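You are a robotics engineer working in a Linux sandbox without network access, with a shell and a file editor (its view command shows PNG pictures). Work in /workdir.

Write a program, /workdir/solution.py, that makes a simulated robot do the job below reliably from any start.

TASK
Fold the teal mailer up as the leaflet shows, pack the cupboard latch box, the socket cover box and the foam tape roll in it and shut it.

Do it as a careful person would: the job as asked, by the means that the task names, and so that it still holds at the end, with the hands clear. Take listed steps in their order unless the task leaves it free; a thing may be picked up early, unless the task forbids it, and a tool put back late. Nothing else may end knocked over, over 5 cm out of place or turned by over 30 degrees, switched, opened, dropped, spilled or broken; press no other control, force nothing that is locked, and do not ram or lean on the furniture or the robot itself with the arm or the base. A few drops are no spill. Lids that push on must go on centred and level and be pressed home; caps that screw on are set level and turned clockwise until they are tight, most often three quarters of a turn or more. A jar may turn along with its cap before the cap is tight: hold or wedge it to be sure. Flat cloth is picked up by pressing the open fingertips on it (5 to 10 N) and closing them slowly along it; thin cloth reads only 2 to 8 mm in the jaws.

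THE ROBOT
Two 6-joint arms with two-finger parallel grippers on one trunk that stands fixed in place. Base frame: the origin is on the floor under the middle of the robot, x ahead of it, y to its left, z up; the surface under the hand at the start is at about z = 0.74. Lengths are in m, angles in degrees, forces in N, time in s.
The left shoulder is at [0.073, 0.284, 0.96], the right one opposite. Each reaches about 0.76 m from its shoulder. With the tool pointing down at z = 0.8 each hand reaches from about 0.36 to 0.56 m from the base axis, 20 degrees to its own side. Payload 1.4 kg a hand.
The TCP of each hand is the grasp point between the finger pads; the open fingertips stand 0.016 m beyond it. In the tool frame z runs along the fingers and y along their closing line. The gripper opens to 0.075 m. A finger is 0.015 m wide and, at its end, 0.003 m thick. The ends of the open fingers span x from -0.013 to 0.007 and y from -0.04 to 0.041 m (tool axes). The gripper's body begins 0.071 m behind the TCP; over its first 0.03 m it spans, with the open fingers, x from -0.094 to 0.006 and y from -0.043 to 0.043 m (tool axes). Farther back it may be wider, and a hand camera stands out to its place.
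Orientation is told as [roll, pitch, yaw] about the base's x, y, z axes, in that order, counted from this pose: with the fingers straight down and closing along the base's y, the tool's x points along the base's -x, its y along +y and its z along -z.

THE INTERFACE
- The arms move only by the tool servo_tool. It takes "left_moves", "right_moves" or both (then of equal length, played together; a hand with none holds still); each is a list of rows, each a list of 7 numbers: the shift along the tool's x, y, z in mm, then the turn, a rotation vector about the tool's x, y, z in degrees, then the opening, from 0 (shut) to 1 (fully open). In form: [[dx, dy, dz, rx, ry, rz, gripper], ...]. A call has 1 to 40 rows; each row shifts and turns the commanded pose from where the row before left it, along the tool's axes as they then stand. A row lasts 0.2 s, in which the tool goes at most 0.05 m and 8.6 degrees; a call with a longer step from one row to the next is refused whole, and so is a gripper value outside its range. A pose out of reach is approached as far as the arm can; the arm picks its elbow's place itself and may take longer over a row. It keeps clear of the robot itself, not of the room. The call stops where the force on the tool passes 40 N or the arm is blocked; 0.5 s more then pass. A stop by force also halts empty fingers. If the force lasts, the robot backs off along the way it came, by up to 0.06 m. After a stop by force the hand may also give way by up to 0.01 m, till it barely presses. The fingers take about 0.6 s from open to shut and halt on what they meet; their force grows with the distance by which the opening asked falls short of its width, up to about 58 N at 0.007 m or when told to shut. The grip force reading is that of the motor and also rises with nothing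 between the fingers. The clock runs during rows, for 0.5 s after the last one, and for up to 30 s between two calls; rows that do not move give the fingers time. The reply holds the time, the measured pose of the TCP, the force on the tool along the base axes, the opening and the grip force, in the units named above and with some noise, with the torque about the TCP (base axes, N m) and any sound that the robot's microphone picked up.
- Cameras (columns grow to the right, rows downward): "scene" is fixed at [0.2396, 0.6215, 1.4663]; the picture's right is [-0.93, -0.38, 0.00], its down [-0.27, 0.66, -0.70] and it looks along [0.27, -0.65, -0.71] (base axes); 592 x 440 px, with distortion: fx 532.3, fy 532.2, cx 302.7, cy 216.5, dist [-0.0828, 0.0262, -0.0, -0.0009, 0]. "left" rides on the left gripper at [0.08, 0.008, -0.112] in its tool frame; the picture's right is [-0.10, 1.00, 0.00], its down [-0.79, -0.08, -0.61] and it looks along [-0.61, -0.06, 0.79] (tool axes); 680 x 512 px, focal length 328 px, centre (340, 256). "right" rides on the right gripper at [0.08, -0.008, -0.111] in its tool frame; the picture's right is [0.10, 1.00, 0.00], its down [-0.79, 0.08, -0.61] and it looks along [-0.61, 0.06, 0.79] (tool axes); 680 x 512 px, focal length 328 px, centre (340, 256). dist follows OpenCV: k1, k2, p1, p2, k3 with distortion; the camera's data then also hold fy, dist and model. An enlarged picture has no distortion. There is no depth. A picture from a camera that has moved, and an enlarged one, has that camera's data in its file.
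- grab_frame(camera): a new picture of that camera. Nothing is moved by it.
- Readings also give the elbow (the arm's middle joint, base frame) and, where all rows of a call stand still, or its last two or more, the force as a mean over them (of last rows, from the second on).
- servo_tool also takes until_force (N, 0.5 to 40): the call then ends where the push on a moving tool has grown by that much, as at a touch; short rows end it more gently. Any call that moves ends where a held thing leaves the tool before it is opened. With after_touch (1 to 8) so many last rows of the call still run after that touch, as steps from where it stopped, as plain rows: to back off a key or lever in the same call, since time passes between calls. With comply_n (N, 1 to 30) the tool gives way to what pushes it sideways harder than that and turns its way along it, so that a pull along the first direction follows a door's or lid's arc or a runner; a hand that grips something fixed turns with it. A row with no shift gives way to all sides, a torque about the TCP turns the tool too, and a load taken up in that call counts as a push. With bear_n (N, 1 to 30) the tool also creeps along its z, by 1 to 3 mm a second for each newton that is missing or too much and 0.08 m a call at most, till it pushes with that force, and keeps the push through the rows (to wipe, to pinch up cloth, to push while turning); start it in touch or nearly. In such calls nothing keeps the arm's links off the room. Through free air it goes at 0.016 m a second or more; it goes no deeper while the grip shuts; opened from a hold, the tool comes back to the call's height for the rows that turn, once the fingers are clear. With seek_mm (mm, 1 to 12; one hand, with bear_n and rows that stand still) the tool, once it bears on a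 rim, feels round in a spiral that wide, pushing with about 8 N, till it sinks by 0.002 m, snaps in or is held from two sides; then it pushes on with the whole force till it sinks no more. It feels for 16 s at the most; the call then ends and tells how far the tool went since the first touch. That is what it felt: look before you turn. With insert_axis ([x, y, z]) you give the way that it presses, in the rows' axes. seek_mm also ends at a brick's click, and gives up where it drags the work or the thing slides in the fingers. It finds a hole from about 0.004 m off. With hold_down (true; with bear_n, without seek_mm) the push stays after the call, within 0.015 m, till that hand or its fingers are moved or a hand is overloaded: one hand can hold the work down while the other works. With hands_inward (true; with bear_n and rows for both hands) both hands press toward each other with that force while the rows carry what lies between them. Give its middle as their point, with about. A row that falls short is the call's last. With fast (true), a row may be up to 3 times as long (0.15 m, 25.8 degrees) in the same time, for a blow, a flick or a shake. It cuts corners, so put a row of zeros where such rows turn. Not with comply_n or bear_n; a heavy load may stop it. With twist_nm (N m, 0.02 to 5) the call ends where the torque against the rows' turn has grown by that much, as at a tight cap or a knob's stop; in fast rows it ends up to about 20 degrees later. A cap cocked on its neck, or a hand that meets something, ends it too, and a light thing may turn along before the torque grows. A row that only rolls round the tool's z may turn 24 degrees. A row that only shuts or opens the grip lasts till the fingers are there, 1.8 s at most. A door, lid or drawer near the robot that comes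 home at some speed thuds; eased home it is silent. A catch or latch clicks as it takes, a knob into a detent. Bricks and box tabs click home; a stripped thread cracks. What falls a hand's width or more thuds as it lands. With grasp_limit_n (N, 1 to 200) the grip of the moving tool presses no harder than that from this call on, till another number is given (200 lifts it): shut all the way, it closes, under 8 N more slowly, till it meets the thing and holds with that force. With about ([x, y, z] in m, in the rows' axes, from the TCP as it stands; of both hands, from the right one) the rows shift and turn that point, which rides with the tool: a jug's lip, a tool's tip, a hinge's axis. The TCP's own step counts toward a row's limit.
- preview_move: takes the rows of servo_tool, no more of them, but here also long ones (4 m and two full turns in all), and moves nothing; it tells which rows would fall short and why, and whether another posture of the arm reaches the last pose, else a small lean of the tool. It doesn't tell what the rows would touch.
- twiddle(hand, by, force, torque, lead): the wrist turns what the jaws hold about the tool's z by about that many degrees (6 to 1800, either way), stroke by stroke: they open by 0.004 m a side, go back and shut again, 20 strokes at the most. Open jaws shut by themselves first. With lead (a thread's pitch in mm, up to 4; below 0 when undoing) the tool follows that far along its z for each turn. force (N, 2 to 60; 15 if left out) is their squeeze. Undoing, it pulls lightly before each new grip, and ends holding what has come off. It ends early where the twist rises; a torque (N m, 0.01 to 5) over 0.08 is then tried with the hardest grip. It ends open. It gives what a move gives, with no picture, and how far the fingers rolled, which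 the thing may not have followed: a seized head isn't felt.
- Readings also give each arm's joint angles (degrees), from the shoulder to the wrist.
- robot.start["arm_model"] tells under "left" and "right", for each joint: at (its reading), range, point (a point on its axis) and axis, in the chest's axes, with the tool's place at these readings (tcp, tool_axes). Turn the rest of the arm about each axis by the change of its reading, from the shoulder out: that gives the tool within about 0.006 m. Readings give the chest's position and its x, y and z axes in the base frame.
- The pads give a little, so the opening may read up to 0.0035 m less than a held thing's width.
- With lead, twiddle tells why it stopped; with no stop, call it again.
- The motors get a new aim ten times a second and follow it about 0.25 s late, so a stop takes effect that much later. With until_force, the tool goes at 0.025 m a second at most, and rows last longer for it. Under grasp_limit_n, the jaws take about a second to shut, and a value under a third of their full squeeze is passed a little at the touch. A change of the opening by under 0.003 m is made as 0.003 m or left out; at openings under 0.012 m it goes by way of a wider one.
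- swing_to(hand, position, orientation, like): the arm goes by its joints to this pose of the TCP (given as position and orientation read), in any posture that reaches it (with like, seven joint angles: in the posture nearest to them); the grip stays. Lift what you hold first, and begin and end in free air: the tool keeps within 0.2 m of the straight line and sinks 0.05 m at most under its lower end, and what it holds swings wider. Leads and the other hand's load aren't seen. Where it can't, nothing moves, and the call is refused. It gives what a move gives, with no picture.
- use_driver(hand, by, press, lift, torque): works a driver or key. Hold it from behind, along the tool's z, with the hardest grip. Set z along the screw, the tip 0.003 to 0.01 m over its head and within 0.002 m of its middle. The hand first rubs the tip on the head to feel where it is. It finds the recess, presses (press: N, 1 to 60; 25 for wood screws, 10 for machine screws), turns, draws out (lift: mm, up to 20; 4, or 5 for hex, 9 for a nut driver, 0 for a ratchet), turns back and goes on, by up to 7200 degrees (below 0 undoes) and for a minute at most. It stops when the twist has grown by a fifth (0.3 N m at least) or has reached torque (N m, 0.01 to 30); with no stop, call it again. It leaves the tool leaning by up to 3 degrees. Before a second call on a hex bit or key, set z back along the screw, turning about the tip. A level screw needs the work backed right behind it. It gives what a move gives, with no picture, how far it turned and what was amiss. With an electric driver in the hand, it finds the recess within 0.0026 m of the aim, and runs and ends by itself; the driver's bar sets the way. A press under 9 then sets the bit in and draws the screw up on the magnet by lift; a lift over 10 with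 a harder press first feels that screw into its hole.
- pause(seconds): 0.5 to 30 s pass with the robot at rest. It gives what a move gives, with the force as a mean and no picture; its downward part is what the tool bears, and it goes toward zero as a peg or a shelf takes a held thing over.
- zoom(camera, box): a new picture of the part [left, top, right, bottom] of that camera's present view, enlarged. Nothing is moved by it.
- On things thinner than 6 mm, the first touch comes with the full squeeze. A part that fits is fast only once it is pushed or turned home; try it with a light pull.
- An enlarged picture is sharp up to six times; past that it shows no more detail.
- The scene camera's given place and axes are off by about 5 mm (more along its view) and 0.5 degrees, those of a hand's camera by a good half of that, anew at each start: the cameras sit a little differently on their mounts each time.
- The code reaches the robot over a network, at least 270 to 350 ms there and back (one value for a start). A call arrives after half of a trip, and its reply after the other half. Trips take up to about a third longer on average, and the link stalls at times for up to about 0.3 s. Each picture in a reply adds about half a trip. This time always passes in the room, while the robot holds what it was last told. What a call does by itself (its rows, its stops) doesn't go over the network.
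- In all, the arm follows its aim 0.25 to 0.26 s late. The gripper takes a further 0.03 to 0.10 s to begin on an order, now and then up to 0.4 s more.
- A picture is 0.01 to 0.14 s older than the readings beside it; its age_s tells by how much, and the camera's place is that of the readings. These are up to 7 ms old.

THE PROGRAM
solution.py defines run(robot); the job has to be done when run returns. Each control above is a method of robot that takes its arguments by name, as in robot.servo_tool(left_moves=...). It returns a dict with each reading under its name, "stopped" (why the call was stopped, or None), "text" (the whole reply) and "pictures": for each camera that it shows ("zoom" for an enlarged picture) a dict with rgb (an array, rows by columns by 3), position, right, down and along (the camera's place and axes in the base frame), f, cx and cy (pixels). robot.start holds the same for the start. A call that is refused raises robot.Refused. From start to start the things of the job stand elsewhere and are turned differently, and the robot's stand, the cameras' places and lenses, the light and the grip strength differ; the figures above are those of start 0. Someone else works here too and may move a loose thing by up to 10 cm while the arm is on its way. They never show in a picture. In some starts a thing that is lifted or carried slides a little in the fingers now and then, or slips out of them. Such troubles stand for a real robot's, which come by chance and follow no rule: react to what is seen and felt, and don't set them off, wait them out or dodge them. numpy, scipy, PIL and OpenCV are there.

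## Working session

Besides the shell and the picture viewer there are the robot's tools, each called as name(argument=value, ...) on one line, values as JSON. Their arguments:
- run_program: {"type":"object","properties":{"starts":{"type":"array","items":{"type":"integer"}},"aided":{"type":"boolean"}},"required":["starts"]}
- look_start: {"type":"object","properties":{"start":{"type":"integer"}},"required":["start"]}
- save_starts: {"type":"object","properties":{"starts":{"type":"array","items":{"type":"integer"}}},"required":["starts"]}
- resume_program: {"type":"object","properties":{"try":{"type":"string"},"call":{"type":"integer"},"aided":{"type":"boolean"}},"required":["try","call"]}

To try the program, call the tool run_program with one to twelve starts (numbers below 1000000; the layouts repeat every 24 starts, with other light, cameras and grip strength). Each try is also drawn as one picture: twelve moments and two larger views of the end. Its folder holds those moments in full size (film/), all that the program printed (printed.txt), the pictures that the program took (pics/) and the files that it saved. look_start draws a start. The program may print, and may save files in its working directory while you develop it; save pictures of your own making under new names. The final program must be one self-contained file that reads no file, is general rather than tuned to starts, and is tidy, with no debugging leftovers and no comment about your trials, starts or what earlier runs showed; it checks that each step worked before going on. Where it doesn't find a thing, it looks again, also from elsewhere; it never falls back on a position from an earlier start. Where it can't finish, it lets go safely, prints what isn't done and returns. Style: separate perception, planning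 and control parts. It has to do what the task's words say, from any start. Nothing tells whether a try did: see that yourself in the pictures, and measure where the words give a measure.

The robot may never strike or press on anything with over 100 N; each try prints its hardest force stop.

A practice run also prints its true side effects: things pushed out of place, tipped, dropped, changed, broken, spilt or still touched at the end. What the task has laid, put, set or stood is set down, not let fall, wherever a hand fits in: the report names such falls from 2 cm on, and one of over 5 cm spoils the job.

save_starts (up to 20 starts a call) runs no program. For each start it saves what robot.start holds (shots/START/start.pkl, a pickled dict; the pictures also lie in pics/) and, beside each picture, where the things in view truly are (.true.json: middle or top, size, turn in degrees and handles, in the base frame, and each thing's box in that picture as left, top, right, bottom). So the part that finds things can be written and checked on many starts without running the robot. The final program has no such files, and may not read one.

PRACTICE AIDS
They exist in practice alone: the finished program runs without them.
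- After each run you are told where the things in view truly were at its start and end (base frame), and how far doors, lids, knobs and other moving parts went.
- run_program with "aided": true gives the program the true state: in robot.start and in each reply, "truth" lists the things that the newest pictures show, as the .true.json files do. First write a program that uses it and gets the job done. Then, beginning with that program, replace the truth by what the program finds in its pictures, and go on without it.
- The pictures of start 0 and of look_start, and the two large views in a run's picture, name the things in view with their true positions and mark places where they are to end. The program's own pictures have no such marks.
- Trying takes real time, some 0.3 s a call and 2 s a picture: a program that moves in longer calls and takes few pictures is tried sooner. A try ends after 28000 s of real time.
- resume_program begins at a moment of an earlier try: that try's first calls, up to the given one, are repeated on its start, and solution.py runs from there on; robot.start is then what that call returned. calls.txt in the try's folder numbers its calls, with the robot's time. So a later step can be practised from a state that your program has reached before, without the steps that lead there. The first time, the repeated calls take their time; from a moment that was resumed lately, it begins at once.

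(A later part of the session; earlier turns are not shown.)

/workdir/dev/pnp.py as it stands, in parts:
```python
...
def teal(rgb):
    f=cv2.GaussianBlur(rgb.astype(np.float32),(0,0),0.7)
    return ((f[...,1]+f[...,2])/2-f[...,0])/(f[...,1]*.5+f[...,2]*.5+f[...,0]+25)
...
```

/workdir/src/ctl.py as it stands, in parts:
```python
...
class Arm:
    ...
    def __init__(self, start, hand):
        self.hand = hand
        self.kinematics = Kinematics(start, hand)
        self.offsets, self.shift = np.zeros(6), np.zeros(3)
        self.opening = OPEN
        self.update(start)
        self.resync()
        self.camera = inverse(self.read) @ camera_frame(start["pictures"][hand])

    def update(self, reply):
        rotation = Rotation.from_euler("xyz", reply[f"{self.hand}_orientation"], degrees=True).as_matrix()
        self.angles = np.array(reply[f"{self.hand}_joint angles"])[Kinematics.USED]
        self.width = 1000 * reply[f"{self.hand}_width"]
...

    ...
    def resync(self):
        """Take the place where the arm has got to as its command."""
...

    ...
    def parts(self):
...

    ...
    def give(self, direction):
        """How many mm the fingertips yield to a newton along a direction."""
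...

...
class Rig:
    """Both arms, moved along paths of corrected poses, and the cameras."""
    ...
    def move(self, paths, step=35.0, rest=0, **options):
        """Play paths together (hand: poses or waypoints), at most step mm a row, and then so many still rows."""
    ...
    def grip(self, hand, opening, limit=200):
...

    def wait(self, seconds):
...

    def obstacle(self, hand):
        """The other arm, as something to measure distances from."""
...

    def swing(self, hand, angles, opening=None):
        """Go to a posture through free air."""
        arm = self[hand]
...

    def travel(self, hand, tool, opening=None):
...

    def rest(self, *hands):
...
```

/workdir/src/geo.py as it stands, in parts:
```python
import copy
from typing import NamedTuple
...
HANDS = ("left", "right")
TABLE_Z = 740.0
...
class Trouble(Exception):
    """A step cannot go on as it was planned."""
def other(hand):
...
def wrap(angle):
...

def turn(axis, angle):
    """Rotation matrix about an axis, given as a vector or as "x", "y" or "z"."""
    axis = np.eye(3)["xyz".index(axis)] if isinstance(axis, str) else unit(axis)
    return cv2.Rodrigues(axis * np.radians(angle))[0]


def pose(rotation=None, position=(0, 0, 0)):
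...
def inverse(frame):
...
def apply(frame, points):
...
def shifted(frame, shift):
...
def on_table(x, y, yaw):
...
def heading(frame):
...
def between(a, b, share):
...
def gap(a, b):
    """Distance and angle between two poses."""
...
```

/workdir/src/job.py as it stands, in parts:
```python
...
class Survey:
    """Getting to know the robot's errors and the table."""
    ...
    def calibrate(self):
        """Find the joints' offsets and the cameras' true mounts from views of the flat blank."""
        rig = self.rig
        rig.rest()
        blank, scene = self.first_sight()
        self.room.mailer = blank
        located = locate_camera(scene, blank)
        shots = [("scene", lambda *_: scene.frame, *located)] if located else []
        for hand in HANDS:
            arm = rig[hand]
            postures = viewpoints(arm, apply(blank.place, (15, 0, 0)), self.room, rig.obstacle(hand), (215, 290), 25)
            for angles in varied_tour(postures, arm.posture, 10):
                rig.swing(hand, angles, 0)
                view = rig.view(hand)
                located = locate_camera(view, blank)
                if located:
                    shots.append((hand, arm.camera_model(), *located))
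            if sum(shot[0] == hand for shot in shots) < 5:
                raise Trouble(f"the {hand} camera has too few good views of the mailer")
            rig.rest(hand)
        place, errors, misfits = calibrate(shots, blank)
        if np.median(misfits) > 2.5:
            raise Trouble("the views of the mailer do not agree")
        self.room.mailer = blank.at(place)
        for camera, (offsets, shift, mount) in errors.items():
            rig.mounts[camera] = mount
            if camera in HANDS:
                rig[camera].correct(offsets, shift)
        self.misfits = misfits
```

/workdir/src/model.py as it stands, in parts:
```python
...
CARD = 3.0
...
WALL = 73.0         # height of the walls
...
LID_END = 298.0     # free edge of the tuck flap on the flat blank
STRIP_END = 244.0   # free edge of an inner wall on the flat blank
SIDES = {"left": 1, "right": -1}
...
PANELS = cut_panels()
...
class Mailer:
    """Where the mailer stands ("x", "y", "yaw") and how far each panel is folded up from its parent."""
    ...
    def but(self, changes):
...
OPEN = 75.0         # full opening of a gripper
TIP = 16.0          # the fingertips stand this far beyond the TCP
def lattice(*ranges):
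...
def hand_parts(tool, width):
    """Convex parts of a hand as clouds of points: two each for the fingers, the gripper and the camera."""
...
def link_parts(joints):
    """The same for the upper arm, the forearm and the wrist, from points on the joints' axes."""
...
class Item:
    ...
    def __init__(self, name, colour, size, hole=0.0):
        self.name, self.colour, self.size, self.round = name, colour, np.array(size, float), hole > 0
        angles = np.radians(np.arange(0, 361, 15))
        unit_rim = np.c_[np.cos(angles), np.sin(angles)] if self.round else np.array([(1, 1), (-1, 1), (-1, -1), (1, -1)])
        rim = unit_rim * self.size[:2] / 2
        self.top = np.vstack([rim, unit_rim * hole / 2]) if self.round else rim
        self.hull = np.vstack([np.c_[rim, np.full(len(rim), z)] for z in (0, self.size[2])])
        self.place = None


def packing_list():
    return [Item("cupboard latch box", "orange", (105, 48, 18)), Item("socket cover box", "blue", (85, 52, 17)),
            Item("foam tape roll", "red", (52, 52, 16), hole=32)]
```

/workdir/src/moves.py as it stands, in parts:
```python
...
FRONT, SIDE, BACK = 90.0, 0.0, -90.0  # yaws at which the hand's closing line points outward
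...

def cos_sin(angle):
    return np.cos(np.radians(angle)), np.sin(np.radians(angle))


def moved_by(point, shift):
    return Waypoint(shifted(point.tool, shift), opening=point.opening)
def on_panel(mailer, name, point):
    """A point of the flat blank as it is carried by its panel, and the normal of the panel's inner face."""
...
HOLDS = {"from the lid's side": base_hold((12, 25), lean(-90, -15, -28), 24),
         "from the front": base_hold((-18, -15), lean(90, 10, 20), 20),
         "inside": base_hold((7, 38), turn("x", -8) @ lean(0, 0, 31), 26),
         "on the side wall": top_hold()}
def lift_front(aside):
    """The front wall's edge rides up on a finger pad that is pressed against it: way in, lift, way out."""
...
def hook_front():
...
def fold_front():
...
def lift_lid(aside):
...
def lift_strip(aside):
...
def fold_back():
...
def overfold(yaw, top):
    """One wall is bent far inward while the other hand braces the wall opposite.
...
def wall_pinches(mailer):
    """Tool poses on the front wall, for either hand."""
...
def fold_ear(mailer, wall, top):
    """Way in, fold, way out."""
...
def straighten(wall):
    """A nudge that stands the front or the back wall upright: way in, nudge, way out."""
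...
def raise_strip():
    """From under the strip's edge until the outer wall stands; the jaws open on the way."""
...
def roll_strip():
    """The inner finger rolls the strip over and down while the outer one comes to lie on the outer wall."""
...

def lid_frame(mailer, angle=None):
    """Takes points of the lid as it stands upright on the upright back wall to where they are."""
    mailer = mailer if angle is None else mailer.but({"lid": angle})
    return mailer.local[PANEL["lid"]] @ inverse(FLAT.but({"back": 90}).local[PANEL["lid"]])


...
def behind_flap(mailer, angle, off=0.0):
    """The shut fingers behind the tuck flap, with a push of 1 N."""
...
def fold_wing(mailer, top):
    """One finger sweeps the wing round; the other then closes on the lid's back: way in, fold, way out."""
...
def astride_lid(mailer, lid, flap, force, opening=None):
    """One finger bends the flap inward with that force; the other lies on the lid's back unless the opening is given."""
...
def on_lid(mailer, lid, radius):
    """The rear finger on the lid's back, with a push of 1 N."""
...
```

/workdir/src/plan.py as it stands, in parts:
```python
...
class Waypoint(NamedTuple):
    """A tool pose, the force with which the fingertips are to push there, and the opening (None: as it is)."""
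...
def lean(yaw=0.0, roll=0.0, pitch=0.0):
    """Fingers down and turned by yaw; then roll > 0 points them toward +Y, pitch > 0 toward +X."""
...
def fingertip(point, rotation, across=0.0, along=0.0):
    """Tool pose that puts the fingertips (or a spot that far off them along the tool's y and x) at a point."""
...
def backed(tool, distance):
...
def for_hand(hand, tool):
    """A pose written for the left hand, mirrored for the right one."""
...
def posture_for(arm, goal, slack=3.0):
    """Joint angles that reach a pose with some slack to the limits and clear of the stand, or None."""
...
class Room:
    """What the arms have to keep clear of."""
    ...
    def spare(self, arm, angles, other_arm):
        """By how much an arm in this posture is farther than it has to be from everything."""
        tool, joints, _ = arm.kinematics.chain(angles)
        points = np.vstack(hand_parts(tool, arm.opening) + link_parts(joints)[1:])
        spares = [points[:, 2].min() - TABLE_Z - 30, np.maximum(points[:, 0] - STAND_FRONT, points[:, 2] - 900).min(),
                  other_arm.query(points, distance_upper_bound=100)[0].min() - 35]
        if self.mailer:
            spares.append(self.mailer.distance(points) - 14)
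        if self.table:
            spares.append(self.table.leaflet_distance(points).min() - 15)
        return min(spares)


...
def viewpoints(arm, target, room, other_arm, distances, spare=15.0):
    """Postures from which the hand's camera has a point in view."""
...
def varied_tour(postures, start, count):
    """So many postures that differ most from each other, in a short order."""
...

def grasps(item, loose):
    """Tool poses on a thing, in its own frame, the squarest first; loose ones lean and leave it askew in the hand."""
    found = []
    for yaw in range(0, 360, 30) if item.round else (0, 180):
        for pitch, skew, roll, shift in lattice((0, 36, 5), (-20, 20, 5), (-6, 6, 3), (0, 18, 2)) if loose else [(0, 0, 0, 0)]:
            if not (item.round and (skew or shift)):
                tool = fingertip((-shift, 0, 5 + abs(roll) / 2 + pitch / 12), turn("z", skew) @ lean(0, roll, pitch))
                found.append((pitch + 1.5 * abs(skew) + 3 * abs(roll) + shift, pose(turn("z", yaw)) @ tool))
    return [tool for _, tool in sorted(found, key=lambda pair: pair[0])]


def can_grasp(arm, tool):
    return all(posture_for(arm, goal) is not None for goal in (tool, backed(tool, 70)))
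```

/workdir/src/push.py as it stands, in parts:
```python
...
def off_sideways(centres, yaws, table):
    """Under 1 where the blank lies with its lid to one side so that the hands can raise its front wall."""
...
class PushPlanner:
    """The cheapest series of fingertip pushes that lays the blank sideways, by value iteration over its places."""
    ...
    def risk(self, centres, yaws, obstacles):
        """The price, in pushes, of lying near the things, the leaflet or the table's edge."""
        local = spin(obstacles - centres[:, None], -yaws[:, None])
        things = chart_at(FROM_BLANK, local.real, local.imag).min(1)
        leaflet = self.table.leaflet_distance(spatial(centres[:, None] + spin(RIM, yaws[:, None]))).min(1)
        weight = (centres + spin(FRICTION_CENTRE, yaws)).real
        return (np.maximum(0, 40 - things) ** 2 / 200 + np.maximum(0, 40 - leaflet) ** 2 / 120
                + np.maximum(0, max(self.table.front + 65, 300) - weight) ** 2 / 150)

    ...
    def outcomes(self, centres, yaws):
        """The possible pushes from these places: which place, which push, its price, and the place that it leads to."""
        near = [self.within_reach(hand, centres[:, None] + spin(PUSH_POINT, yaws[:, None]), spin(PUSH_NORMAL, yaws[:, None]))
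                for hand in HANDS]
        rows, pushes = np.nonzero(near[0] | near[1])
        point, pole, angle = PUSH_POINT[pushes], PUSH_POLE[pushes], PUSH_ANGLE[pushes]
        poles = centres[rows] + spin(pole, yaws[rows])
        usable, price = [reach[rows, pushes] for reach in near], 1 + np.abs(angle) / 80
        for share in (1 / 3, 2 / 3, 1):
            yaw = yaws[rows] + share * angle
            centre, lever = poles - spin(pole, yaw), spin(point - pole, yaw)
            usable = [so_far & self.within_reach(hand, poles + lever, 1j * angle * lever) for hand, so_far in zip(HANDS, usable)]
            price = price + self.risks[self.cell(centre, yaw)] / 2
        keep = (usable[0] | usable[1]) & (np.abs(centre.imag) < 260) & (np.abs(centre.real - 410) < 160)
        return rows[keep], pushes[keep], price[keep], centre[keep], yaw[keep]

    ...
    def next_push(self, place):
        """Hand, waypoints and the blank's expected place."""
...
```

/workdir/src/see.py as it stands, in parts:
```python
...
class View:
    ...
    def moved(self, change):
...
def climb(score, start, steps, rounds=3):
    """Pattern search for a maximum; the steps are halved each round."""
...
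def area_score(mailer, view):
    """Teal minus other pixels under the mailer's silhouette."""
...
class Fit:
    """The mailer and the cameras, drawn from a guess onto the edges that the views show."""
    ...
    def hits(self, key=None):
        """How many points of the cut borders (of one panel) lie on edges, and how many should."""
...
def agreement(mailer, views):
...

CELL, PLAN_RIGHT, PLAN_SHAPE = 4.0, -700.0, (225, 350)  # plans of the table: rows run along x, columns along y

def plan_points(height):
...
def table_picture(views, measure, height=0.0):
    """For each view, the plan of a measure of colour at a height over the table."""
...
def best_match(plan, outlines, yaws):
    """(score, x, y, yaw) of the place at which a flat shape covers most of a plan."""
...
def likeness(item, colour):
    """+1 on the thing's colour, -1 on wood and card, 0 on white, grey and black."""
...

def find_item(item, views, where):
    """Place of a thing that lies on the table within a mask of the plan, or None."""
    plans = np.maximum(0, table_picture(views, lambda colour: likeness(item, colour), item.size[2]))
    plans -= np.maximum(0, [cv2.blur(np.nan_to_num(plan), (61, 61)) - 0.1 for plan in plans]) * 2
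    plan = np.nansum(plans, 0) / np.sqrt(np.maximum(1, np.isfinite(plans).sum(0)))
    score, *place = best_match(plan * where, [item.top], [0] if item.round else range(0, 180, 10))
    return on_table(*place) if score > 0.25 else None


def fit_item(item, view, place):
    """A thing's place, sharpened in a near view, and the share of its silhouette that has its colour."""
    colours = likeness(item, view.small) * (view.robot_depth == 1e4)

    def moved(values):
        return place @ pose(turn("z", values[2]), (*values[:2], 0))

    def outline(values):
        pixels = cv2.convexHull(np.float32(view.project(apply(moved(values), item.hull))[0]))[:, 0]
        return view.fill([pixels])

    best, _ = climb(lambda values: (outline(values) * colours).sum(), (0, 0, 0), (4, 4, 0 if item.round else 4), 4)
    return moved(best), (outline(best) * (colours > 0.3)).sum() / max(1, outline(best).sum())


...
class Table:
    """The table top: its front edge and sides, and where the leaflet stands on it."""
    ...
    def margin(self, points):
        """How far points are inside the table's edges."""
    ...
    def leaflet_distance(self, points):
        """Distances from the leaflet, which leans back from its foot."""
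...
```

```bash
cd /workdir; python3 - <<'E'
s=open('src/push.py').read()
s=s.replace('''                + np.maximum(0, max(self.table.front + 65, 300) - weight) ** 2 / 150)''','''                + np.maximum(0, max(self.table.front + 65, 300) - weight) ** 2 / 150 + np.maximum(0, 310 - centres.real) ** 2 / 800)''')
s=s.replace('''        keep = (usable[0] | usable[1]) & (np.abs(centre.imag) < 260) & (np.abs(centre.real - 410) < 160)
''','''        price += np.maximum(0, np.maximum(np.abs(centre.imag) - 240, np.abs(centre.real - 410) - 150)) / 4
        keep = usable[0] | usable[1]
''')
open('src/push.py','w').write(s)

s=open('src/see.py').read()
s=s.replace('''CELL, PLAN_RIGHT, PLAN_SHAPE''','''def place_by_area(views, guess, wide):
    """The guess, shifted and turned so that it covers the most teal."""
    def score(place):
        mailer = Mailer(np.r_[place, guess.values[3:]])
        return sum(area_score(mailer, view) for view in views)

    starts = guess.values[:3] + (lattice((-120, 120, 9), (-120, 120, 9), (-45, 45, 7)) if wide else np.zeros((1, 3)))
    place, _ = max((climb(score, start, (10, 10, 4)) for start in sorted(starts, key=score)[-3:]), key=lambda peak: peak[1])
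    return Mailer(np.r_[place, guess.values[3:]])


def settle(views, guess, doubt, spans):
    """A fit in which the folds with a span have been searched all over it."""
    fit = Fit(views, guess, doubt, reaches=(16, 10, 6, 4))
    mailer = fit.mailer
    for key in list(spans) * min(2, len(spans)):
        angles = np.r_[mailer[key], np.linspace(*spans[key], 22)]
        mailer = max((mailer.but({key: angle}) for angle in angles), key=lambda tried: agreement(tried, fit.views))
    return Fit(views, guess, doubt, mailer, reaches=(10, 6, 4, 3, 3))


def track(views, guess, doubt, spans):
    """The mailer as these views show it, or None if they leave it in doubt."""
    fits = []
    for wide in (None, False, True):
        fits.append(settle(views, guess if wide is None else place_by_area(views, guess, wide), doubt, spans))
        best = max(fits, key=lambda fit: agreement(fit.mailer, fit.views))
        found, expected = best.hits()
        if found > 0.75 * expected or (wide is not None and found > 0.6 * expected):
            sure = np.all(best.doubt[:3] < (2, 2, 1)) and all(best.doubt[Mailer.KEYS[key]] < 5 for key in spans)
            return best if sure else None
    return None


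CELL, PLAN_RIGHT, PLAN_SHAPE''',1)
s=s.replace('''def find_item(item, views, where):
    """Place of a thing that lies on the table within a mask of the plan, or None."""
    plans = np.maximum(0, table_picture(views, lambda colour: likeness(item, colour), item.size[2]))''','''def find_item(item, views, where, level=0.0):
    """Place of a thing that lies at a level over the table within a mask of the plan, or None."""
    plans = np.maximum(0, table_picture(views, lambda colour: likeness(item, colour), level + item.size[2]))''')
s=s.replace('''    score, *place = best_match(plan * where, [item.top], [0] if item.round else range(0, 180, 10))
    return on_table(*place) if score > 0.25 else None''','''    score, *place = best_match(plan * where, [item.top], [0] if item.round else range(0, 180, 10))
    return shifted(on_table(*place), (0, 0, level)) if score > 0.27 else None''')
open('src/see.py','w').write(s)

s=open('src/plan.py').read()
s=s.replace('''        points = np.vstack(hand_parts(tool, arm.opening) + link_parts(joints)[1:])''','''        points = np.vstack(hand_parts(tool, arm.opening) + link_parts(joints)[1:] + [apply(tool, arm.load)])''')
a=s.index('def can_grasp')
s=s[:a]+'''def can_grasp(arm, tool):
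    return all(posture_for(arm, goal) is not None for goal in (tool, backed(tool, 70)))


def choose_grasp(arm, item, place, others, loose):
    """The squarest grasp that the arm reaches with its open fingers clear of the other things, or None."""
    for grasp in grasps(item, loose):
        fingers = np.vstack(hand_parts(place @ grasp, OPEN)[:2])
        if all(thing.distance(fingers) > 6 for thing in others) and can_grasp(arm, place @ grasp):
            return grasp
    return None


def out_of_the_way(arm, item, others):
    return np.abs(apply(item.place, item.hull)[:, 1]).min() > 420 and choose_grasp(arm, item, item.place, others, False) is not None


def parking_place(arm, item, grasp, others, room):
    """A free place far to the arm's side, where the thing can be set down with this grasp and taken up squarely."""
    spots = lattice((250, 505, 18), (370, 490, 9), (-180, 150, 12))
    for x, y, yaw in sorted(spots, key=lambda spot: -spot[1] + 0.15 * abs(spot[0] - 380) + 40 * abs(cos_sin(spot[2])[1])):
        place = on_table(x, y * SIDES[arm.hand], yaw)
        hull = apply(place, item.hull)
        if (room.table.margin(hull).min() > 22 and room.mailer.distance(hull) > 20 and all(thing.distance(hull) > 45 for thing in others)
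                and can_grasp(arm, place @ grasp) and choose_grasp(arm, item, place, others, False) is not None):
            return place
    raise Trouble(f"there is no room to set the {item.name} aside")
'''
open('src/plan.py','w').write(s)

s=open('src/moves.py').read()
cs='''def cos_sin(angle):
    return np.cos(np.radians(angle)), np.sin(np.radians(angle))


'''
s=s.replace(cs,'')
s=s.replace('''def lid_frame(''','''def packing_path(level):
    """A thing that is held squarely goes in from the side, clear of the lid, and down onto a level: way in, lowering."""
    def at(x, y, z):
        return Waypoint(fingertip((x, y, z + GRASP_HEIGHT), lean(-90, 0, 3)))

    return ([at(-25, 150, 105), at(-15, 0, 95), at(2, 0, 85)],
            [at(2, 0, level + 10), at(2, 0, level), at(2, 0, level)._replace(push=(0, 0, -2))])


def lid_frame(''',1)
open('src/moves.py','w').write(s)
s=open('src/plan.py').read()
s=s.replace('def grasps(item, loose):','GRASP_HEIGHT = 6.0  # of the fingertips over the bottom of a thing\n\n\ndef grasps(item, loose):').replace('(-shift, 0, 5 + abs','(-shift, 0, GRASP_HEIGHT + abs').replace('grasps\n\n\nGRASP','grasps\n\nGRASP')
open('src/plan.py','w').write(s)
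s=open('src/geo.py').read()
s=s.replace('def turn(axis',cs+'def turn(axis',1)
open('src/geo.py','w').write(s)
s=open('src/model.py').read()
s=s.replace('''        self.place = None


def packing_list''','''        self.place = None

    def distance(self, points):
        local = apply(inverse(self.place), points) - (0, 0, self.size[2] / 2)
        return np.linalg.norm(np.maximum(0, np.abs(local) - self.size / 2), axis=1).min()


def packing_list''')
open('src/model.py','w').write(s)
s=open('src/ctl.py').read()
s=s.replace('''        self.opening = OPEN
        self.update''','''        self.opening, self.load = OPEN, np.zeros((0, 3))
        self.update''')
open('src/ctl.py','w').write(s)

s=open('src/job.py').read()
s=s.replace("        self.misfits = misfits\n","")
s+='''
    def side_views(self, hand):
        """Views of the table on one side, each from another place."""
        for tool in (pose(lean(0, 0, 20), (440, 330, 950)), pose(lean(-70, 0, 10), (420, 250, 930)), pose(lean(0, 15, 5), (330, 400, 930))):
            self.rig.travel(hand, for_hand(hand, tool), OPEN)
            yield self.rig.view(hand)

    def map_table(self, items):
        views = [self.rig.view("scene")] + [view for hand in HANDS for view in self.side_views(hand)]
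        self.room.table = Table(views, self.room.mailer)
        for item in items:
            item.place = find_item(item, views, self.room.table.margin(plan_points(0)) > -10)
            if item.place is None:
                self.search(item)

    def search(self, item):
        """Look for a thing all over the table, beginning on the side where it was last seen."""
        where, views = self.room.table.margin(plan_points(0)) > -10, [self.rig.view("scene")]
        for hand in HANDS[::-1] if item.place is not None and item.place[1, 3] < 0 else HANDS:
            self.rig.rest(other(hand))
            views += self.side_views(hand)
            self.rig.travel(hand, for_hand(hand, pose(lean(-20, -30, 15), (370, 250, 950))))
            views.append(self.rig.view(hand))
            item.place = find_item(item, views, where)
            if item.place is not None:
                return
        raise Trouble(f"the {item.name} is not to be seen")


def stay(*push):
    """The hand keeps its aim and pushes with this force."""
    return Waypoint(None, push)


class Bench:
    """The mailer as it was last seen, and moves that are given in its frame for the left hand."""

    def __init__(self, rig):
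        self.rig, self.room = rig, rig.room
        self.creased, self.spans, self.holds = set(), {}, {}

    @property
    def mailer(self):
        return self.room.mailer

    def expect(self, folds):
        """Folds that are about to change, each with its least, likeliest and greatest angle."""
        self.room.mailer = self.mailer.but({key: angles[1] for key, angles in folds.items()})
        self.spans.update({key: angles[::2] for key, angles in folds.items()})
        self.creased.update(folds)

    def doubt(self):
        folds = [30 if key in self.spans else 5 if key in self.creased else 0.7 for key in list(PANELS)[1:]]
        return np.array([*((4, 4, 2) if self.holds else (12, 12, 6)), *folds], float)

    def more_views(self, hand):
        """Ever more views of the mailer; for the later ones a hand that is free goes elsewhere."""
        middle = apply(self.mailer.place, (20, 0, 40))
        yield [self.rig.view(hand)]
        yield [self.rig.view("scene", (middle, 300))]
        yield [self.rig.view(other(hand))]
        if hand not in self.holds:
            arm = self.rig[hand]
            postures = viewpoints(arm, middle, self.room, self.rig.obstacle(hand), (260, 330), 25)
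            for angles in varied_tour(postures, arm.posture, 3) if postures else ():
                self.rig.swing(hand, angles)
                yield [self.rig.view(hand)]

    def look(self, hand, least=2):
        """Update the mailer from at least so many views, the first of them by this hand's camera."""
        views = []
        for more in self.more_views(hand):
            views += more
            fit = len(views) >= least and track(views, self.mailer, self.doubt(), self.spans)
            if fit:
                self.room.mailer, self.spans = fit.mailer, {}
                return
        raise Trouble("the mailer is not to be made out")

    def placed(self, hand, point):
        place = self.mailer.place
        tool = self.rig[hand].aim if point.tool is None else place @ for_hand(hand, point.tool)
        return Waypoint(tool, place[:3, :3] @ (np.array(point.push) * (1, SIDES[hand], 1)), point.opening)

    def play(self, paths, step=15.0, rest=0):
        self.rig.move({hand: [self.placed(hand, point) for point in path] for hand, path in paths.items()}, step, rest)

    def go(self, hand, point):
        self.free(hand)
        point = self.placed(hand, point)
        self.rig.travel(hand, point.tool, point.opening)

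    def approach(self, hand, point):
        """Go to where a piece of work begins, and take a last look from there."""
        self.go(hand, point)
        self.look(hand, least=1)
        if gap(self.rig[hand].aim, self.placed(hand, point).tool)[0] > 15:
            self.go(hand, point)

    def press(self, hand, points, force, most, slack=5.0):
        """Follow waypoints whose push of 1 N is scaled to what it takes to keep up with them."""
        arm = self.rig[hand]
        for point in points:
            point = self.placed(hand, point)
            for _ in range(3):
                self.rig.move({hand: [point._replace(push=force * point.push)]}, step=8)
                lag, spent = arm.lag @ point.push, force >= most
                force = np.clip(force + 0.8 * lag / arm.give(point.push), 0, most)
                if lag < slack or spent:
                    break

    def clear(self, *hands):
        for hand in hands or HANDS:
            self.free(hand)
            self.rig.rest(hand)

    def hold(self, hand, kind):
        """Press the mailer onto the table."""
        if self.holds.get(hand) != kind:
            path = HOLDS[kind]
            self.clear(other(hand))
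            self.approach(hand, path[0])
            self.play({hand: path[:-2]}, step=25)
            self.holds[hand] = kind
            self.play({hand: path[-2:]}, step=5, rest=1)

    def pinch(self, hand, kind, tool_for, opening, retreat, down=0.0):
        """Take a panel between the fingers."""
        if self.holds.get(hand) != kind:
            self.approach(hand, Waypoint(backed(tool_for(self.mailer), retreat), opening=opening))
            self.play({hand: [Waypoint(backed(tool_for(self.mailer), distance)) for distance in (retreat, 0)]})
            self.holds[hand] = (kind, opening, retreat)
            self.rig.grip(hand, 0, 40)
            if down:
                self.play({hand: [stay(0, 0, -down)]})

    def free(self, hand):
        """End a hold."""
        kind, tool = self.holds.pop(hand, None), self.rig[hand].aim
        if kind in HOLDS:
            self.rig.move({hand: [tool, shifted(tool, (0, 0, 18)), self.placed(hand, HOLDS[kind][0]).tool]}, step=25)
        elif kind:
            self.rig.move({hand: [tool]})
            self.rig.grip(hand, kind[1])
            self.rig.move({hand: [backed(tool, kind[2])]}, step=20)

    def back_off(self):
        """After a mishap: take the force off, let go of the card and draw the hands back."""
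        for hand in HANDS:
            arm = self.rig[hand]
            if hand not in self.holds and self.mailer and self.mailer.distance(np.vstack(arm.parts())) < 25:
                arm.resync()
                if arm.width > 1.5:
                    self.rig.grip(hand, min(OPEN, arm.width + 15))
                self.rig.move({hand: [shifted(backed(arm.aim, 60), (0, 0, 5))]}, step=15)
        self.clear()

    def ensure(self, what, done, action, tries=3):
        """Repeat an action (it is told the number of the attempt) until its result is seen."""
        for attempt in range(tries):
            if done():
                return
            try:
                action(attempt)
            except Trouble:
                self.back_off()
                self.look("left", least=3)
        if not done():
            raise Trouble(f"could not {what}")
'''
s=s.replace('''        if self.holds.get(hand) != kind:
            self.approach(hand, Waypoint(backed''','''        if self.holds.get(hand) != (kind, opening, retreat):
            self.approach(hand, Waypoint(backed''')
s+='''

class Handler:
    """Picking the things up and setting them down."""

    def __init__(self, bench, survey):
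        self.bench, self.survey, self.rig, self.room = bench, survey, bench.rig, bench.room
        self.items = packing_list()

    def others(self, item):
        return [thing for thing in self.items if thing is not item]

    def hand_for(self, item):
        return "left" if item.place[1, 3] > 0 else "right"

    def sight(self, item, hand, radius=150.0):
        """Update a thing's place from this hand's camera; False if it is not near where it was."""
        view, level = self.rig.view(hand), item.place[2, 3] - TABLE_Z
        seen = find_item(item, [view], np.linalg.norm(plan_points(level) - item.place[:3, 3], axis=2) < radius, level)
        if seen is not None:
            turns = round((heading(item.place) - heading(seen)) / 180)
            item.place = fit_item(item, view, seen @ pose(turn("z", 0 if item.round else 180 * turns)))
        return seen is not None

    def hover(self, item, loose):
        """Bring a hand over a thing, wherever it has got to; returns the hand and the grasp."""
        for _ in range(5):
            hand = self.hand_for(item)
            grasp = choose_grasp(self.rig[hand], item, item.place, self.others(item), loose)
            if grasp is None:
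                raise Trouble(f"the {item.name} is out of reach")
            if abs(item.place[1, 3]) < 250:
                self.bench.clear(other(hand))
            over = backed(item.place @ grasp, 70)
            self.rig.travel(hand, over, OPEN)
            if not self.sight(item, hand):
                self.survey.search(item)
            elif np.all(np.less(gap(over, backed(item.place @ grasp, 70)), (18, 10))) and can_grasp(self.rig[hand], item.place @ grasp):
                return hand, grasp
        raise Trouble(f"the {item.name} cannot be located")

    def pick(self, item, hand, grasp):
        tool = item.place @ grasp
        self.rig.move({hand: [backed(tool, 45), tool]}, step=15)
        if not item.size[1] - 12 < self.rig.grip(hand, 0, 14 if item.round else 25) < item.size[1] + 6:
            raise Trouble(f"the {item.name} is not in the fingers")
        self.rig[hand].load = apply(inverse(grasp), item.hull)
        self.rig.move({hand: [shifted(tool, (0, 0, 40))]}, step=15)
        self.check_grip(item, hand)

    def check_grip(self, item, hand):
        if self.rig[hand].width < item.size[1] - 12:
            raise Trouble(f"the {item.name} has slipped out of the fingers")

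    def release(self, hand, opening):
        self.rig.grip(hand, opening)
        self.rig[hand].load = np.zeros((0, 3))

    def set_down(self, hand, tool):
        self.rig.move({hand: [shifted(tool, (0, 0, 10)), tool, Waypoint(tool, (0, 0, -2))]}, step=12)
        self.release(hand, OPEN)
        self.rig.move({hand: [tool, backed(tool, 70)]}, step=25)

    def park(self, item):
        hand, grasp = self.hover(item, loose=True)
        place = parking_place(self.rig[hand], item, grasp, self.others(item), self.room)
        self.pick(item, hand, grasp)
        self.rig.travel(hand, shifted(place @ grasp, (0, 0, 40)))
        self.check_grip(item, hand)
        item.place = place
        self.set_down(hand, place @ grasp)
        if not self.sight(item, hand, 90):
            raise Trouble(f"the {item.name} is not where it was set down")

    def recover(self, item):
        """After a mishap: empty the hands and find the thing again."""
        for hand in HANDS:
            arm = self.rig[hand]
            if len(arm.load) and arm.width > item.size[1] - 12:
                grasp = inverse(item.place) @ arm.aim
                self.put_back(item, hand, grasp)
            elif arm.opening < OPEN or arm.tool[2, 3] < TABLE_Z + 60:
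                self.release(hand, min(OPEN, item.size[1] + 8))
                self.rig.move({hand: [shifted(arm.aim, (0, 0, max(0, TABLE_Z + 115 - arm.aim[2, 3])))]}, step=15)
        self.survey.search(item)

    def clear_table(self):
        """Set the things aside, the outermost first, so that the blank can be turned and folded."""
        for item in sorted(self.items, key=lambda item: -abs(item.place[1, 3])):
            for attempt in range(4):
                if out_of_the_way(self.rig[self.hand_for(item)], item, self.others(item)):
                    break
                try:
                    self.park(item)
                    break
                except Trouble:
                    self.recover(item)
            else:
                raise Trouble(f"could not set the {item.name} aside")

    def pack_one(self, item, level):
        bench = self.bench
        hand, grasp = self.hover(item, loose=False)
        self.pick(item, hand, grasp)
        way_in, lowering = packing_path(level)
        bench.go(hand, way_in[0])
        bench.look(hand)
        self.check_grip(item, hand)
        bench.play({hand: way_in[1:]}, step=20)
        bench.play({hand: lowering}, step=10, rest=1)
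        self.check_grip(item, hand)
        item.place = bench.mailer.place @ pose(turn("z", 90), (2, 0, level))
        self.release(hand, self.rig[hand].width + 8)
        bench.play({hand: [lowering[1]] + way_in[::-1]}, step=15)

    def pack(self):
        level = CARD
        for item in self.items:
            self.bench.clear(other(self.hand_for(item)))
            self.pack_one(item, level)
            level += item.size[2]


class Folder:
    """The leaflet's steps up to the open tray."""

    def __init__(self, bench):
        self.bench, self.rig, self.room = bench, bench.rig, bench.room
        self.locked = set()

    @property
    def mailer(self):
        return self.room.mailer

    @property
    def lid_hand(self):
        """The hand on the lid's side while the mailer lies sideways."""
        return "left" if wrap(self.mailer["yaw"]) > 0 else "right"

    def lay_sideways(self, items):
        """With the lid to one side, each hand has room behind one of the long walls."""
        bench, planner = self.bench, PushPlanner(self.rig.arms, self.room.table, items)

        def push(_):
            hand, path, expected = planner.next_push(self.mailer.place)
            bench.clear(other(hand))
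            self.rig.travel(hand, path[0].tool, 0)
            self.rig.move({hand: path[1:]}, step=13)
            self.room.mailer = self.mailer.at(expected)
            bench.look(hand)

        bench.clear()
        bench.look("left", least=3)
        bench.ensure("turn the blank", lambda: off_sideways(self.mailer["x"] + 1j * self.mailer["y"], self.mailer["yaw"], self.room.table) < 1,
                     push, tries=30)

    def edge_height(self, name, point):
        return on_panel(self.mailer, name, (*point, 0))[0][2]

    def raise_front(self):
        bench, holder = self.bench, self.lid_hand
        hand = other(holder)

        def advance(attempt):
            bench.hold(holder, "from the lid's side")
            if self.mailer["front"] < 4:
                way_in, lift, way_out = lift_front(-30 - 8 * (attempt % 3))
                bench.approach(hand, way_in[0])
                bench.play({hand: way_in}, step=20)
                bench.expect({"front": (0, 9, 35)})
                bench.play({hand: lift, holder: [stay(0, 0, -24)] * 3 + [stay(-9, 0, -24)]}, step=6)
                bench.play({hand: way_out, holder: [stay(0, 0, -18)]}, step=12)
            else:
                hook, (fold, way_out) = hook_front(), fold_front()
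                bench.go(hand, hook[0])
                bench.expect({"front": (0, 77, 100)})
                bench.play({hand: hook}, step=10)
                bench.play({hand: fold}, step=12)
                self.rig.wait(6)
                bench.play({hand: way_out}, step=18)
            bench.look(hand)

        bench.ensure("raise the front wall", lambda: self.mailer["front"] > 58, advance, tries=8)

    def work_place(self, y, yaw):
        """As far out as the hands like it, if the table's edge and the leaflet allow."""
        table, reaches = self.room.table, np.arange(400, 369, -5)
        free = [x for x in reaches if table.leaflet_distance(np.array([x, y, TABLE_Z])) > STRIP_END + 25]
        return on_table(max(table.front + 68, free[0] if free else reaches[-1]), y, yaw)

    def carry(self, goal, distance, angle):
        """Slide the mailer to a place by its front wall."""
        bench = self.bench

        def reach(hand, pinch):
            places = [between(self.mailer.place, goal, share) for share in np.linspace(0, 1, 21)]
            return list(takewhile(lambda place: posture_for(self.rig[hand], place @ pinch) is not None, places))

        def slide(_):
            hand, index = max(product(HANDS, (0, 1)), key=lambda pair: len(reach(pair[0], wall_pinches(self.mailer)[pair[1]])))
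            bench.clear(other(hand))
            bench.approach(hand, Waypoint(for_hand(hand, backed(wall_pinches(self.mailer)[index], 75)), opening=45))
            pinch = wall_pinches(self.mailer)[index]
            places = reach(hand, pinch)
            if len(places) < 2:
                raise Trouble("the front wall is out of reach")
            self.rig.move({hand: [backed(places[0] @ pinch, 60), places[0] @ pinch]}, step=15)
            self.rig.grip(hand, 0, 15)
            self.room.mailer = self.mailer.at(places[-1])
            self.rig.move({hand: [shifted(place @ pinch, (0, 0, 3)) for place in places[::2]] + [places[-1] @ pinch]}, step=15)
            self.rig.grip(hand, 40)
            self.rig.move({hand: [backed(places[-1] @ pinch, 75)]}, step=20)
            bench.look(hand)

        bench.ensure("slide the mailer to its place", lambda: np.all(np.less(gap(self.mailer.place, goal), (distance, angle))), slide, tries=5)

    def raise_back(self):
        bench, hand = self.bench, self.lid_hand
        self.carry(self.work_place(-30 * SIDES[hand], 93 * SIDES[hand]), 30, 7)

        def advance(attempt):
            bench.hold(other(hand), "from the front")
            if self.edge_height("flap", (LID_END, 0)) < 11:
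                way_in, lift, way_out = lift_lid(-10 + 12 * (attempt % 3))
                bench.approach(hand, way_in[0])
                bench.play({hand: way_in}, step=20)
                bench.expect({"back": (0, 4, 25), "lid": (0, 2, 25)})
                bench.play({hand: lift}, step=8, rest=3)
                bench.play({hand: way_out}, step=18)
            else:
                fold, way_out = fold_back()
                bench.go(hand, fold[0])
                bench.expect({"back": (5, 60, 90), "lid": (-5, 9, 40), "flap": (-5, 0, 25)})
                bench.play({hand: fold}, step=16)
                self.rig.wait(6)
                bench.play({hand: way_out}, step=14)
            bench.look(hand)

        bench.ensure("raise the back wall", lambda: self.mailer["back"] > 48, advance, tries=8)

    def set_walls(self):
        """Bend both walls far enough over that they spring back to upright."""
        bench = self.bench
        for wall, hand, yaw in (("back", self.lid_hand, BACK), ("front", other(self.lid_hand), FRONT)):
            def bend(attempt):
                hands = (hand, other(hand))
                way_in, both, alone, way_out = (dict(zip(hands, part)) for part in overfold(yaw, 152 + 3 * attempt))
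                for each in hands:
                    if gap(self.rig[each].aim, bench.placed(each, way_in[each][0]).tool)[0] > 30:
                        bench.go(each, way_in[each][0]._replace(tool=backed(way_in[each][0].tool, 50)))
                bench.play(way_in, step=20)
                bench.expect({"back": (55, 82, 105), "front": (55, 82, 105), "lid": (-5, self.mailer["lid"], 35)})
                bench.play(both, step=10)
                bench.play(alone, step=8)
                self.rig.wait(8)
                bench.play(way_out, step=12)
                bench.look(hand, least=3)

            bend(0)
            bench.ensure(f"set the {wall} wall upright", lambda: self.mailer[wall] > 79, lambda attempt: bend(attempt + 1), tries=2)

    def face_robot(self):
        for hand in HANDS:
            self.rig.move({hand: [backed(self.rig[hand].aim, 50)]})
        self.carry(self.work_place(0, 0), 10, 3)

    def fold_ears(self):
        bench = self.bench
        for hand, wall in product(("right", "left"), ("front", "back")):
            name = f"{hand} {wall} ear"

            def fold(attempt):
                top = 147 + 4 * attempt
                bench.hold(other(hand), "inside")
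                bench.approach(hand, fold_ear(self.mailer, wall, top)[0][0])
                way_in, sweep, way_out = fold_ear(self.mailer, wall, top)
                bench.play({hand: way_in}, step=25)
                bench.expect({name: (0, 93, 125)})
                bench.play({hand: sweep}, step=10)
                self.rig.wait(7)
                bench.play({hand: way_out})
                bench.look(hand)

            bench.ensure(f"fold the {name} in", lambda: self.mailer[name] > 84, fold)

    def straighten_walls(self, hand):
        for wall in ("back", "front"):
            if self.mailer[wall] < 88:
                way_in, nudge, way_out = straighten(wall)
                self.bench.go(hand, way_in[0])
                self.bench.play({hand: way_in[1:]}, step=25)
                self.bench.expect({wall: (70, 88, 100)})
                self.bench.play({hand: nudge}, step=8, rest=2)
                self.bench.play({hand: way_out})

    def roll_side(self, hand):
        """One side wall goes up, and its top and inner wall are rolled in until the tabs click into their slots."""
        bench, (outer, top, inner) = self.bench, (f"{hand} {part}" for part in ("outer", "top", "inner"))
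        clicks = self.rig.clicks

        def advance(attempt):
            if self.mailer[top] + self.mailer[inner] > 140:
                bench.holds.get(other(hand)) or bench.clear(other(hand))
                bench.approach(hand, HOLDS["on the side wall"][0])
                bench.play({hand: HOLDS["on the side wall"][:-2]}, step=20)
                bench.play({hand: HOLDS["on the side wall"][-2:]}, step=5, rest=3)
                bench.play({hand: HOLDS["on the side wall"][-2::-1]}, step=20)
                return
            bench.hold(other(hand), "inside")
            if self.edge_height(inner, (0, SIDES[hand] * STRIP_END)) < 10:
                self.straighten_walls(hand)
                way_in, lift, way_out = lift_strip((0, 12, -12)[attempt % 3])
                bench.approach(hand, way_in[0])
                bench.play({hand: way_in}, step=20)
                bench.expect({outer: (0, 6, 30)})
                bench.play({hand: lift}, step=8, rest=10)
                bench.play({hand: way_out}, step=18)
            else:
                bench.go(hand, raise_strip()[0])
                bench.expect({outer: (30, 88, 100), top: (0, 88, 110), inner: (0, 85, 110)})
                bench.play({hand: raise_strip()}, step=16)
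                bench.play({hand: roll_strip()}, step=7, rest=1)
                self.rig.grip(hand, 0)
                self.rig.wait(3)
                self.rig.move({hand: [self.rig[hand].tool]})
                self.rig.grip(hand, 40)
                self.rig.move({hand: [backed(self.rig[hand].aim, 90)]}, step=15)
            bench.look(hand)

        bench.ensure(f"lock the {hand} side wall", lambda: self.rig.clicks >= clicks + 2, advance, tries=9)
        self.room.mailer = self.mailer.but({outer: 90, top: 90, inner: 90})


class Closer:
    """The leaflet's last two steps."""

    def __init__(self, bench):
        self.bench, self.rig, self.room = bench, bench.rig, bench.room

    @property
    def mailer(self):
        return self.room.mailer

    def fold_flap(self):
        bench = self.bench

        def fold(attempt):
            top = 108 + 6 * attempt
            bench.pinch("right", "lid", lid_pinch, 60, 95)
            bench.approach("left", moved_by(behind_flap(self.mailer, 0, 20), (0, 0, 40)))
            bench.play({"left": [moved_by(behind_flap(self.mailer, 0, off), (0, 0, 0)) for off in (20, 0)]})
            bench.expect({"flap": (0, 58, 100)})
            bench.press("left", [behind_flap(self.mailer, angle) for angle in np.linspace(15, top, 10)], 3.5, 9)
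            way_out = [moved_by(behind_flap(self.mailer, angle), (0, 0, 0)) for angle in (top - 15, top - 35, 40)]
            bench.play({"left": way_out + [moved_by(way_out[-1], (0, 90, 20))]})
            bench.look("left")

        bench.ensure("fold the tuck flap", lambda: self.mailer["flap"] > 48, fold)

    def fold_wings(self):
        bench = self.bench
        for hand in HANDS:
            name = f"{hand} wing"

            def fold(attempt):
                if hand == "left":
                    bench.pinch("right", "lid", lid_pinch, 60, 95)
                else:
                    bench.pinch("left", "flap", flap_pinch, 40, 60, down=6)
                bench.approach(hand, fold_wing(self.mailer, 168)[0][0])
                way_in, sweep, way_out = fold_wing(self.mailer, 168 + 3 * attempt)
                bench.play({hand: way_in})
                bench.expect({name: (0, 99, 130)})
                bench.play({hand: sweep}, step=8)
                self.rig.wait(7)
                bench.play({hand: way_out}, step=12)
                bench.look(hand)

            bench.ensure(f"fold the {name}", lambda: self.mailer[name] > 91, fold)

    def shut(self):
        bench, hand = self.bench, "right"

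        def close(attempt):
            bench.free("left")
            bench.hold("left", "on the side wall")
            bench.approach(hand, moved_by(astride_lid(self.mailer, self.mailer["lid"], self.mailer["flap"], 0, 60), (0, 0, 25)))
            mailer, lid, flap = self.mailer, self.mailer["lid"], self.mailer["flap"]
            bench.expect({"lid": (30, 88, 95), "flap": (40, 90, 110)})
            bench.play({hand: [astride_lid(mailer, lid, angle, force, 55)
                               for angle, force in zip(np.linspace(flap, 114, 6), np.linspace(0, 5.5, 6))]}, step=6, rest=2)
            path = [astride_lid(mailer, angle, 114, 5.5) for angle in (12, 20, 28, 34, 40, 45, 50, 54, 58, 62) if angle > lid]
            bench.play({hand: path}, step=5, rest=1)
            rear = apply(inverse(lid_frame(mailer, 62)) @ path[-1].tool, (0, path[-1].opening / 2, TIP))[2] - WALL - CARD / 2
            bench.press(hand, [on_lid(mailer, angle, rear) for angle in (64, 68, 73, 78, 84, 90)], 3, 12, slack=3)
            self.rig.wait(10)
            tool = self.rig[hand].aim
            self.rig.move({hand: [tool, shifted(tool, (0, 0, 15)), shifted(tool, (0, 0, 70))]}, step=8)
            bench.look(hand)

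        bench.ensure("shut the lid", lambda: self.mailer["lid"] > 84, close, tries=1)
        bench.clear()


class Job:
    def __init__(self, robot):
        self.rig = Rig(robot, Room())
        self.survey, self.bench = Survey(self.rig), Bench(self.rig)
        self.handler, self.folder, self.closer = Handler(self.bench, self.survey), Folder(self.bench), Closer(self.bench)

    def steps(self):
        survey, handler, folder, closer = self.survey, self.handler, self.folder, self.closer
        return [("find the mailer", survey.calibrate),
                ("find the things", lambda: survey.map_table(handler.items)),
                ("set the things aside", handler.clear_table),
                ("lay the blank sideways", lambda: folder.lay_sideways(handler.items)),
                ("raise the front wall", folder.raise_front),
                ("raise the back wall", folder.raise_back),
                ("set both walls upright", folder.set_walls),
                ("turn the mailer to the front", folder.face_robot),
                ("fold the four ears in", folder.fold_ears),
                ("roll the left side wall", lambda: folder.roll_side("left")),
                ("roll the right side wall", lambda: folder.roll_side("right")),
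                ("pack the things", handler.pack),
                ("fold the tuck flap", closer.fold_flap),
                ("fold the lid's wings", closer.fold_wings),
                ("shut the lid", closer.shut)]
'''
open('src/job.py','w').write(s)
s=open('src/see.py').read()
s=s.replace('''    return moved(best), (outline(best) * (colours > 0.3)).sum() / max(1, outline(best).sum())''','''    return moved(best)''').replace('''"""A thing's place, sharpened in a near view, and the share of its silhouette that has its colour."""''','''"""A thing's place, sharpened in a near view."""''')
open('src/see.py','w').write(s)
E
sed -i 's/^import copy$/import copy\nfrom itertools import product, takewhile/' src/geo.py
```

```text
(no output)
```

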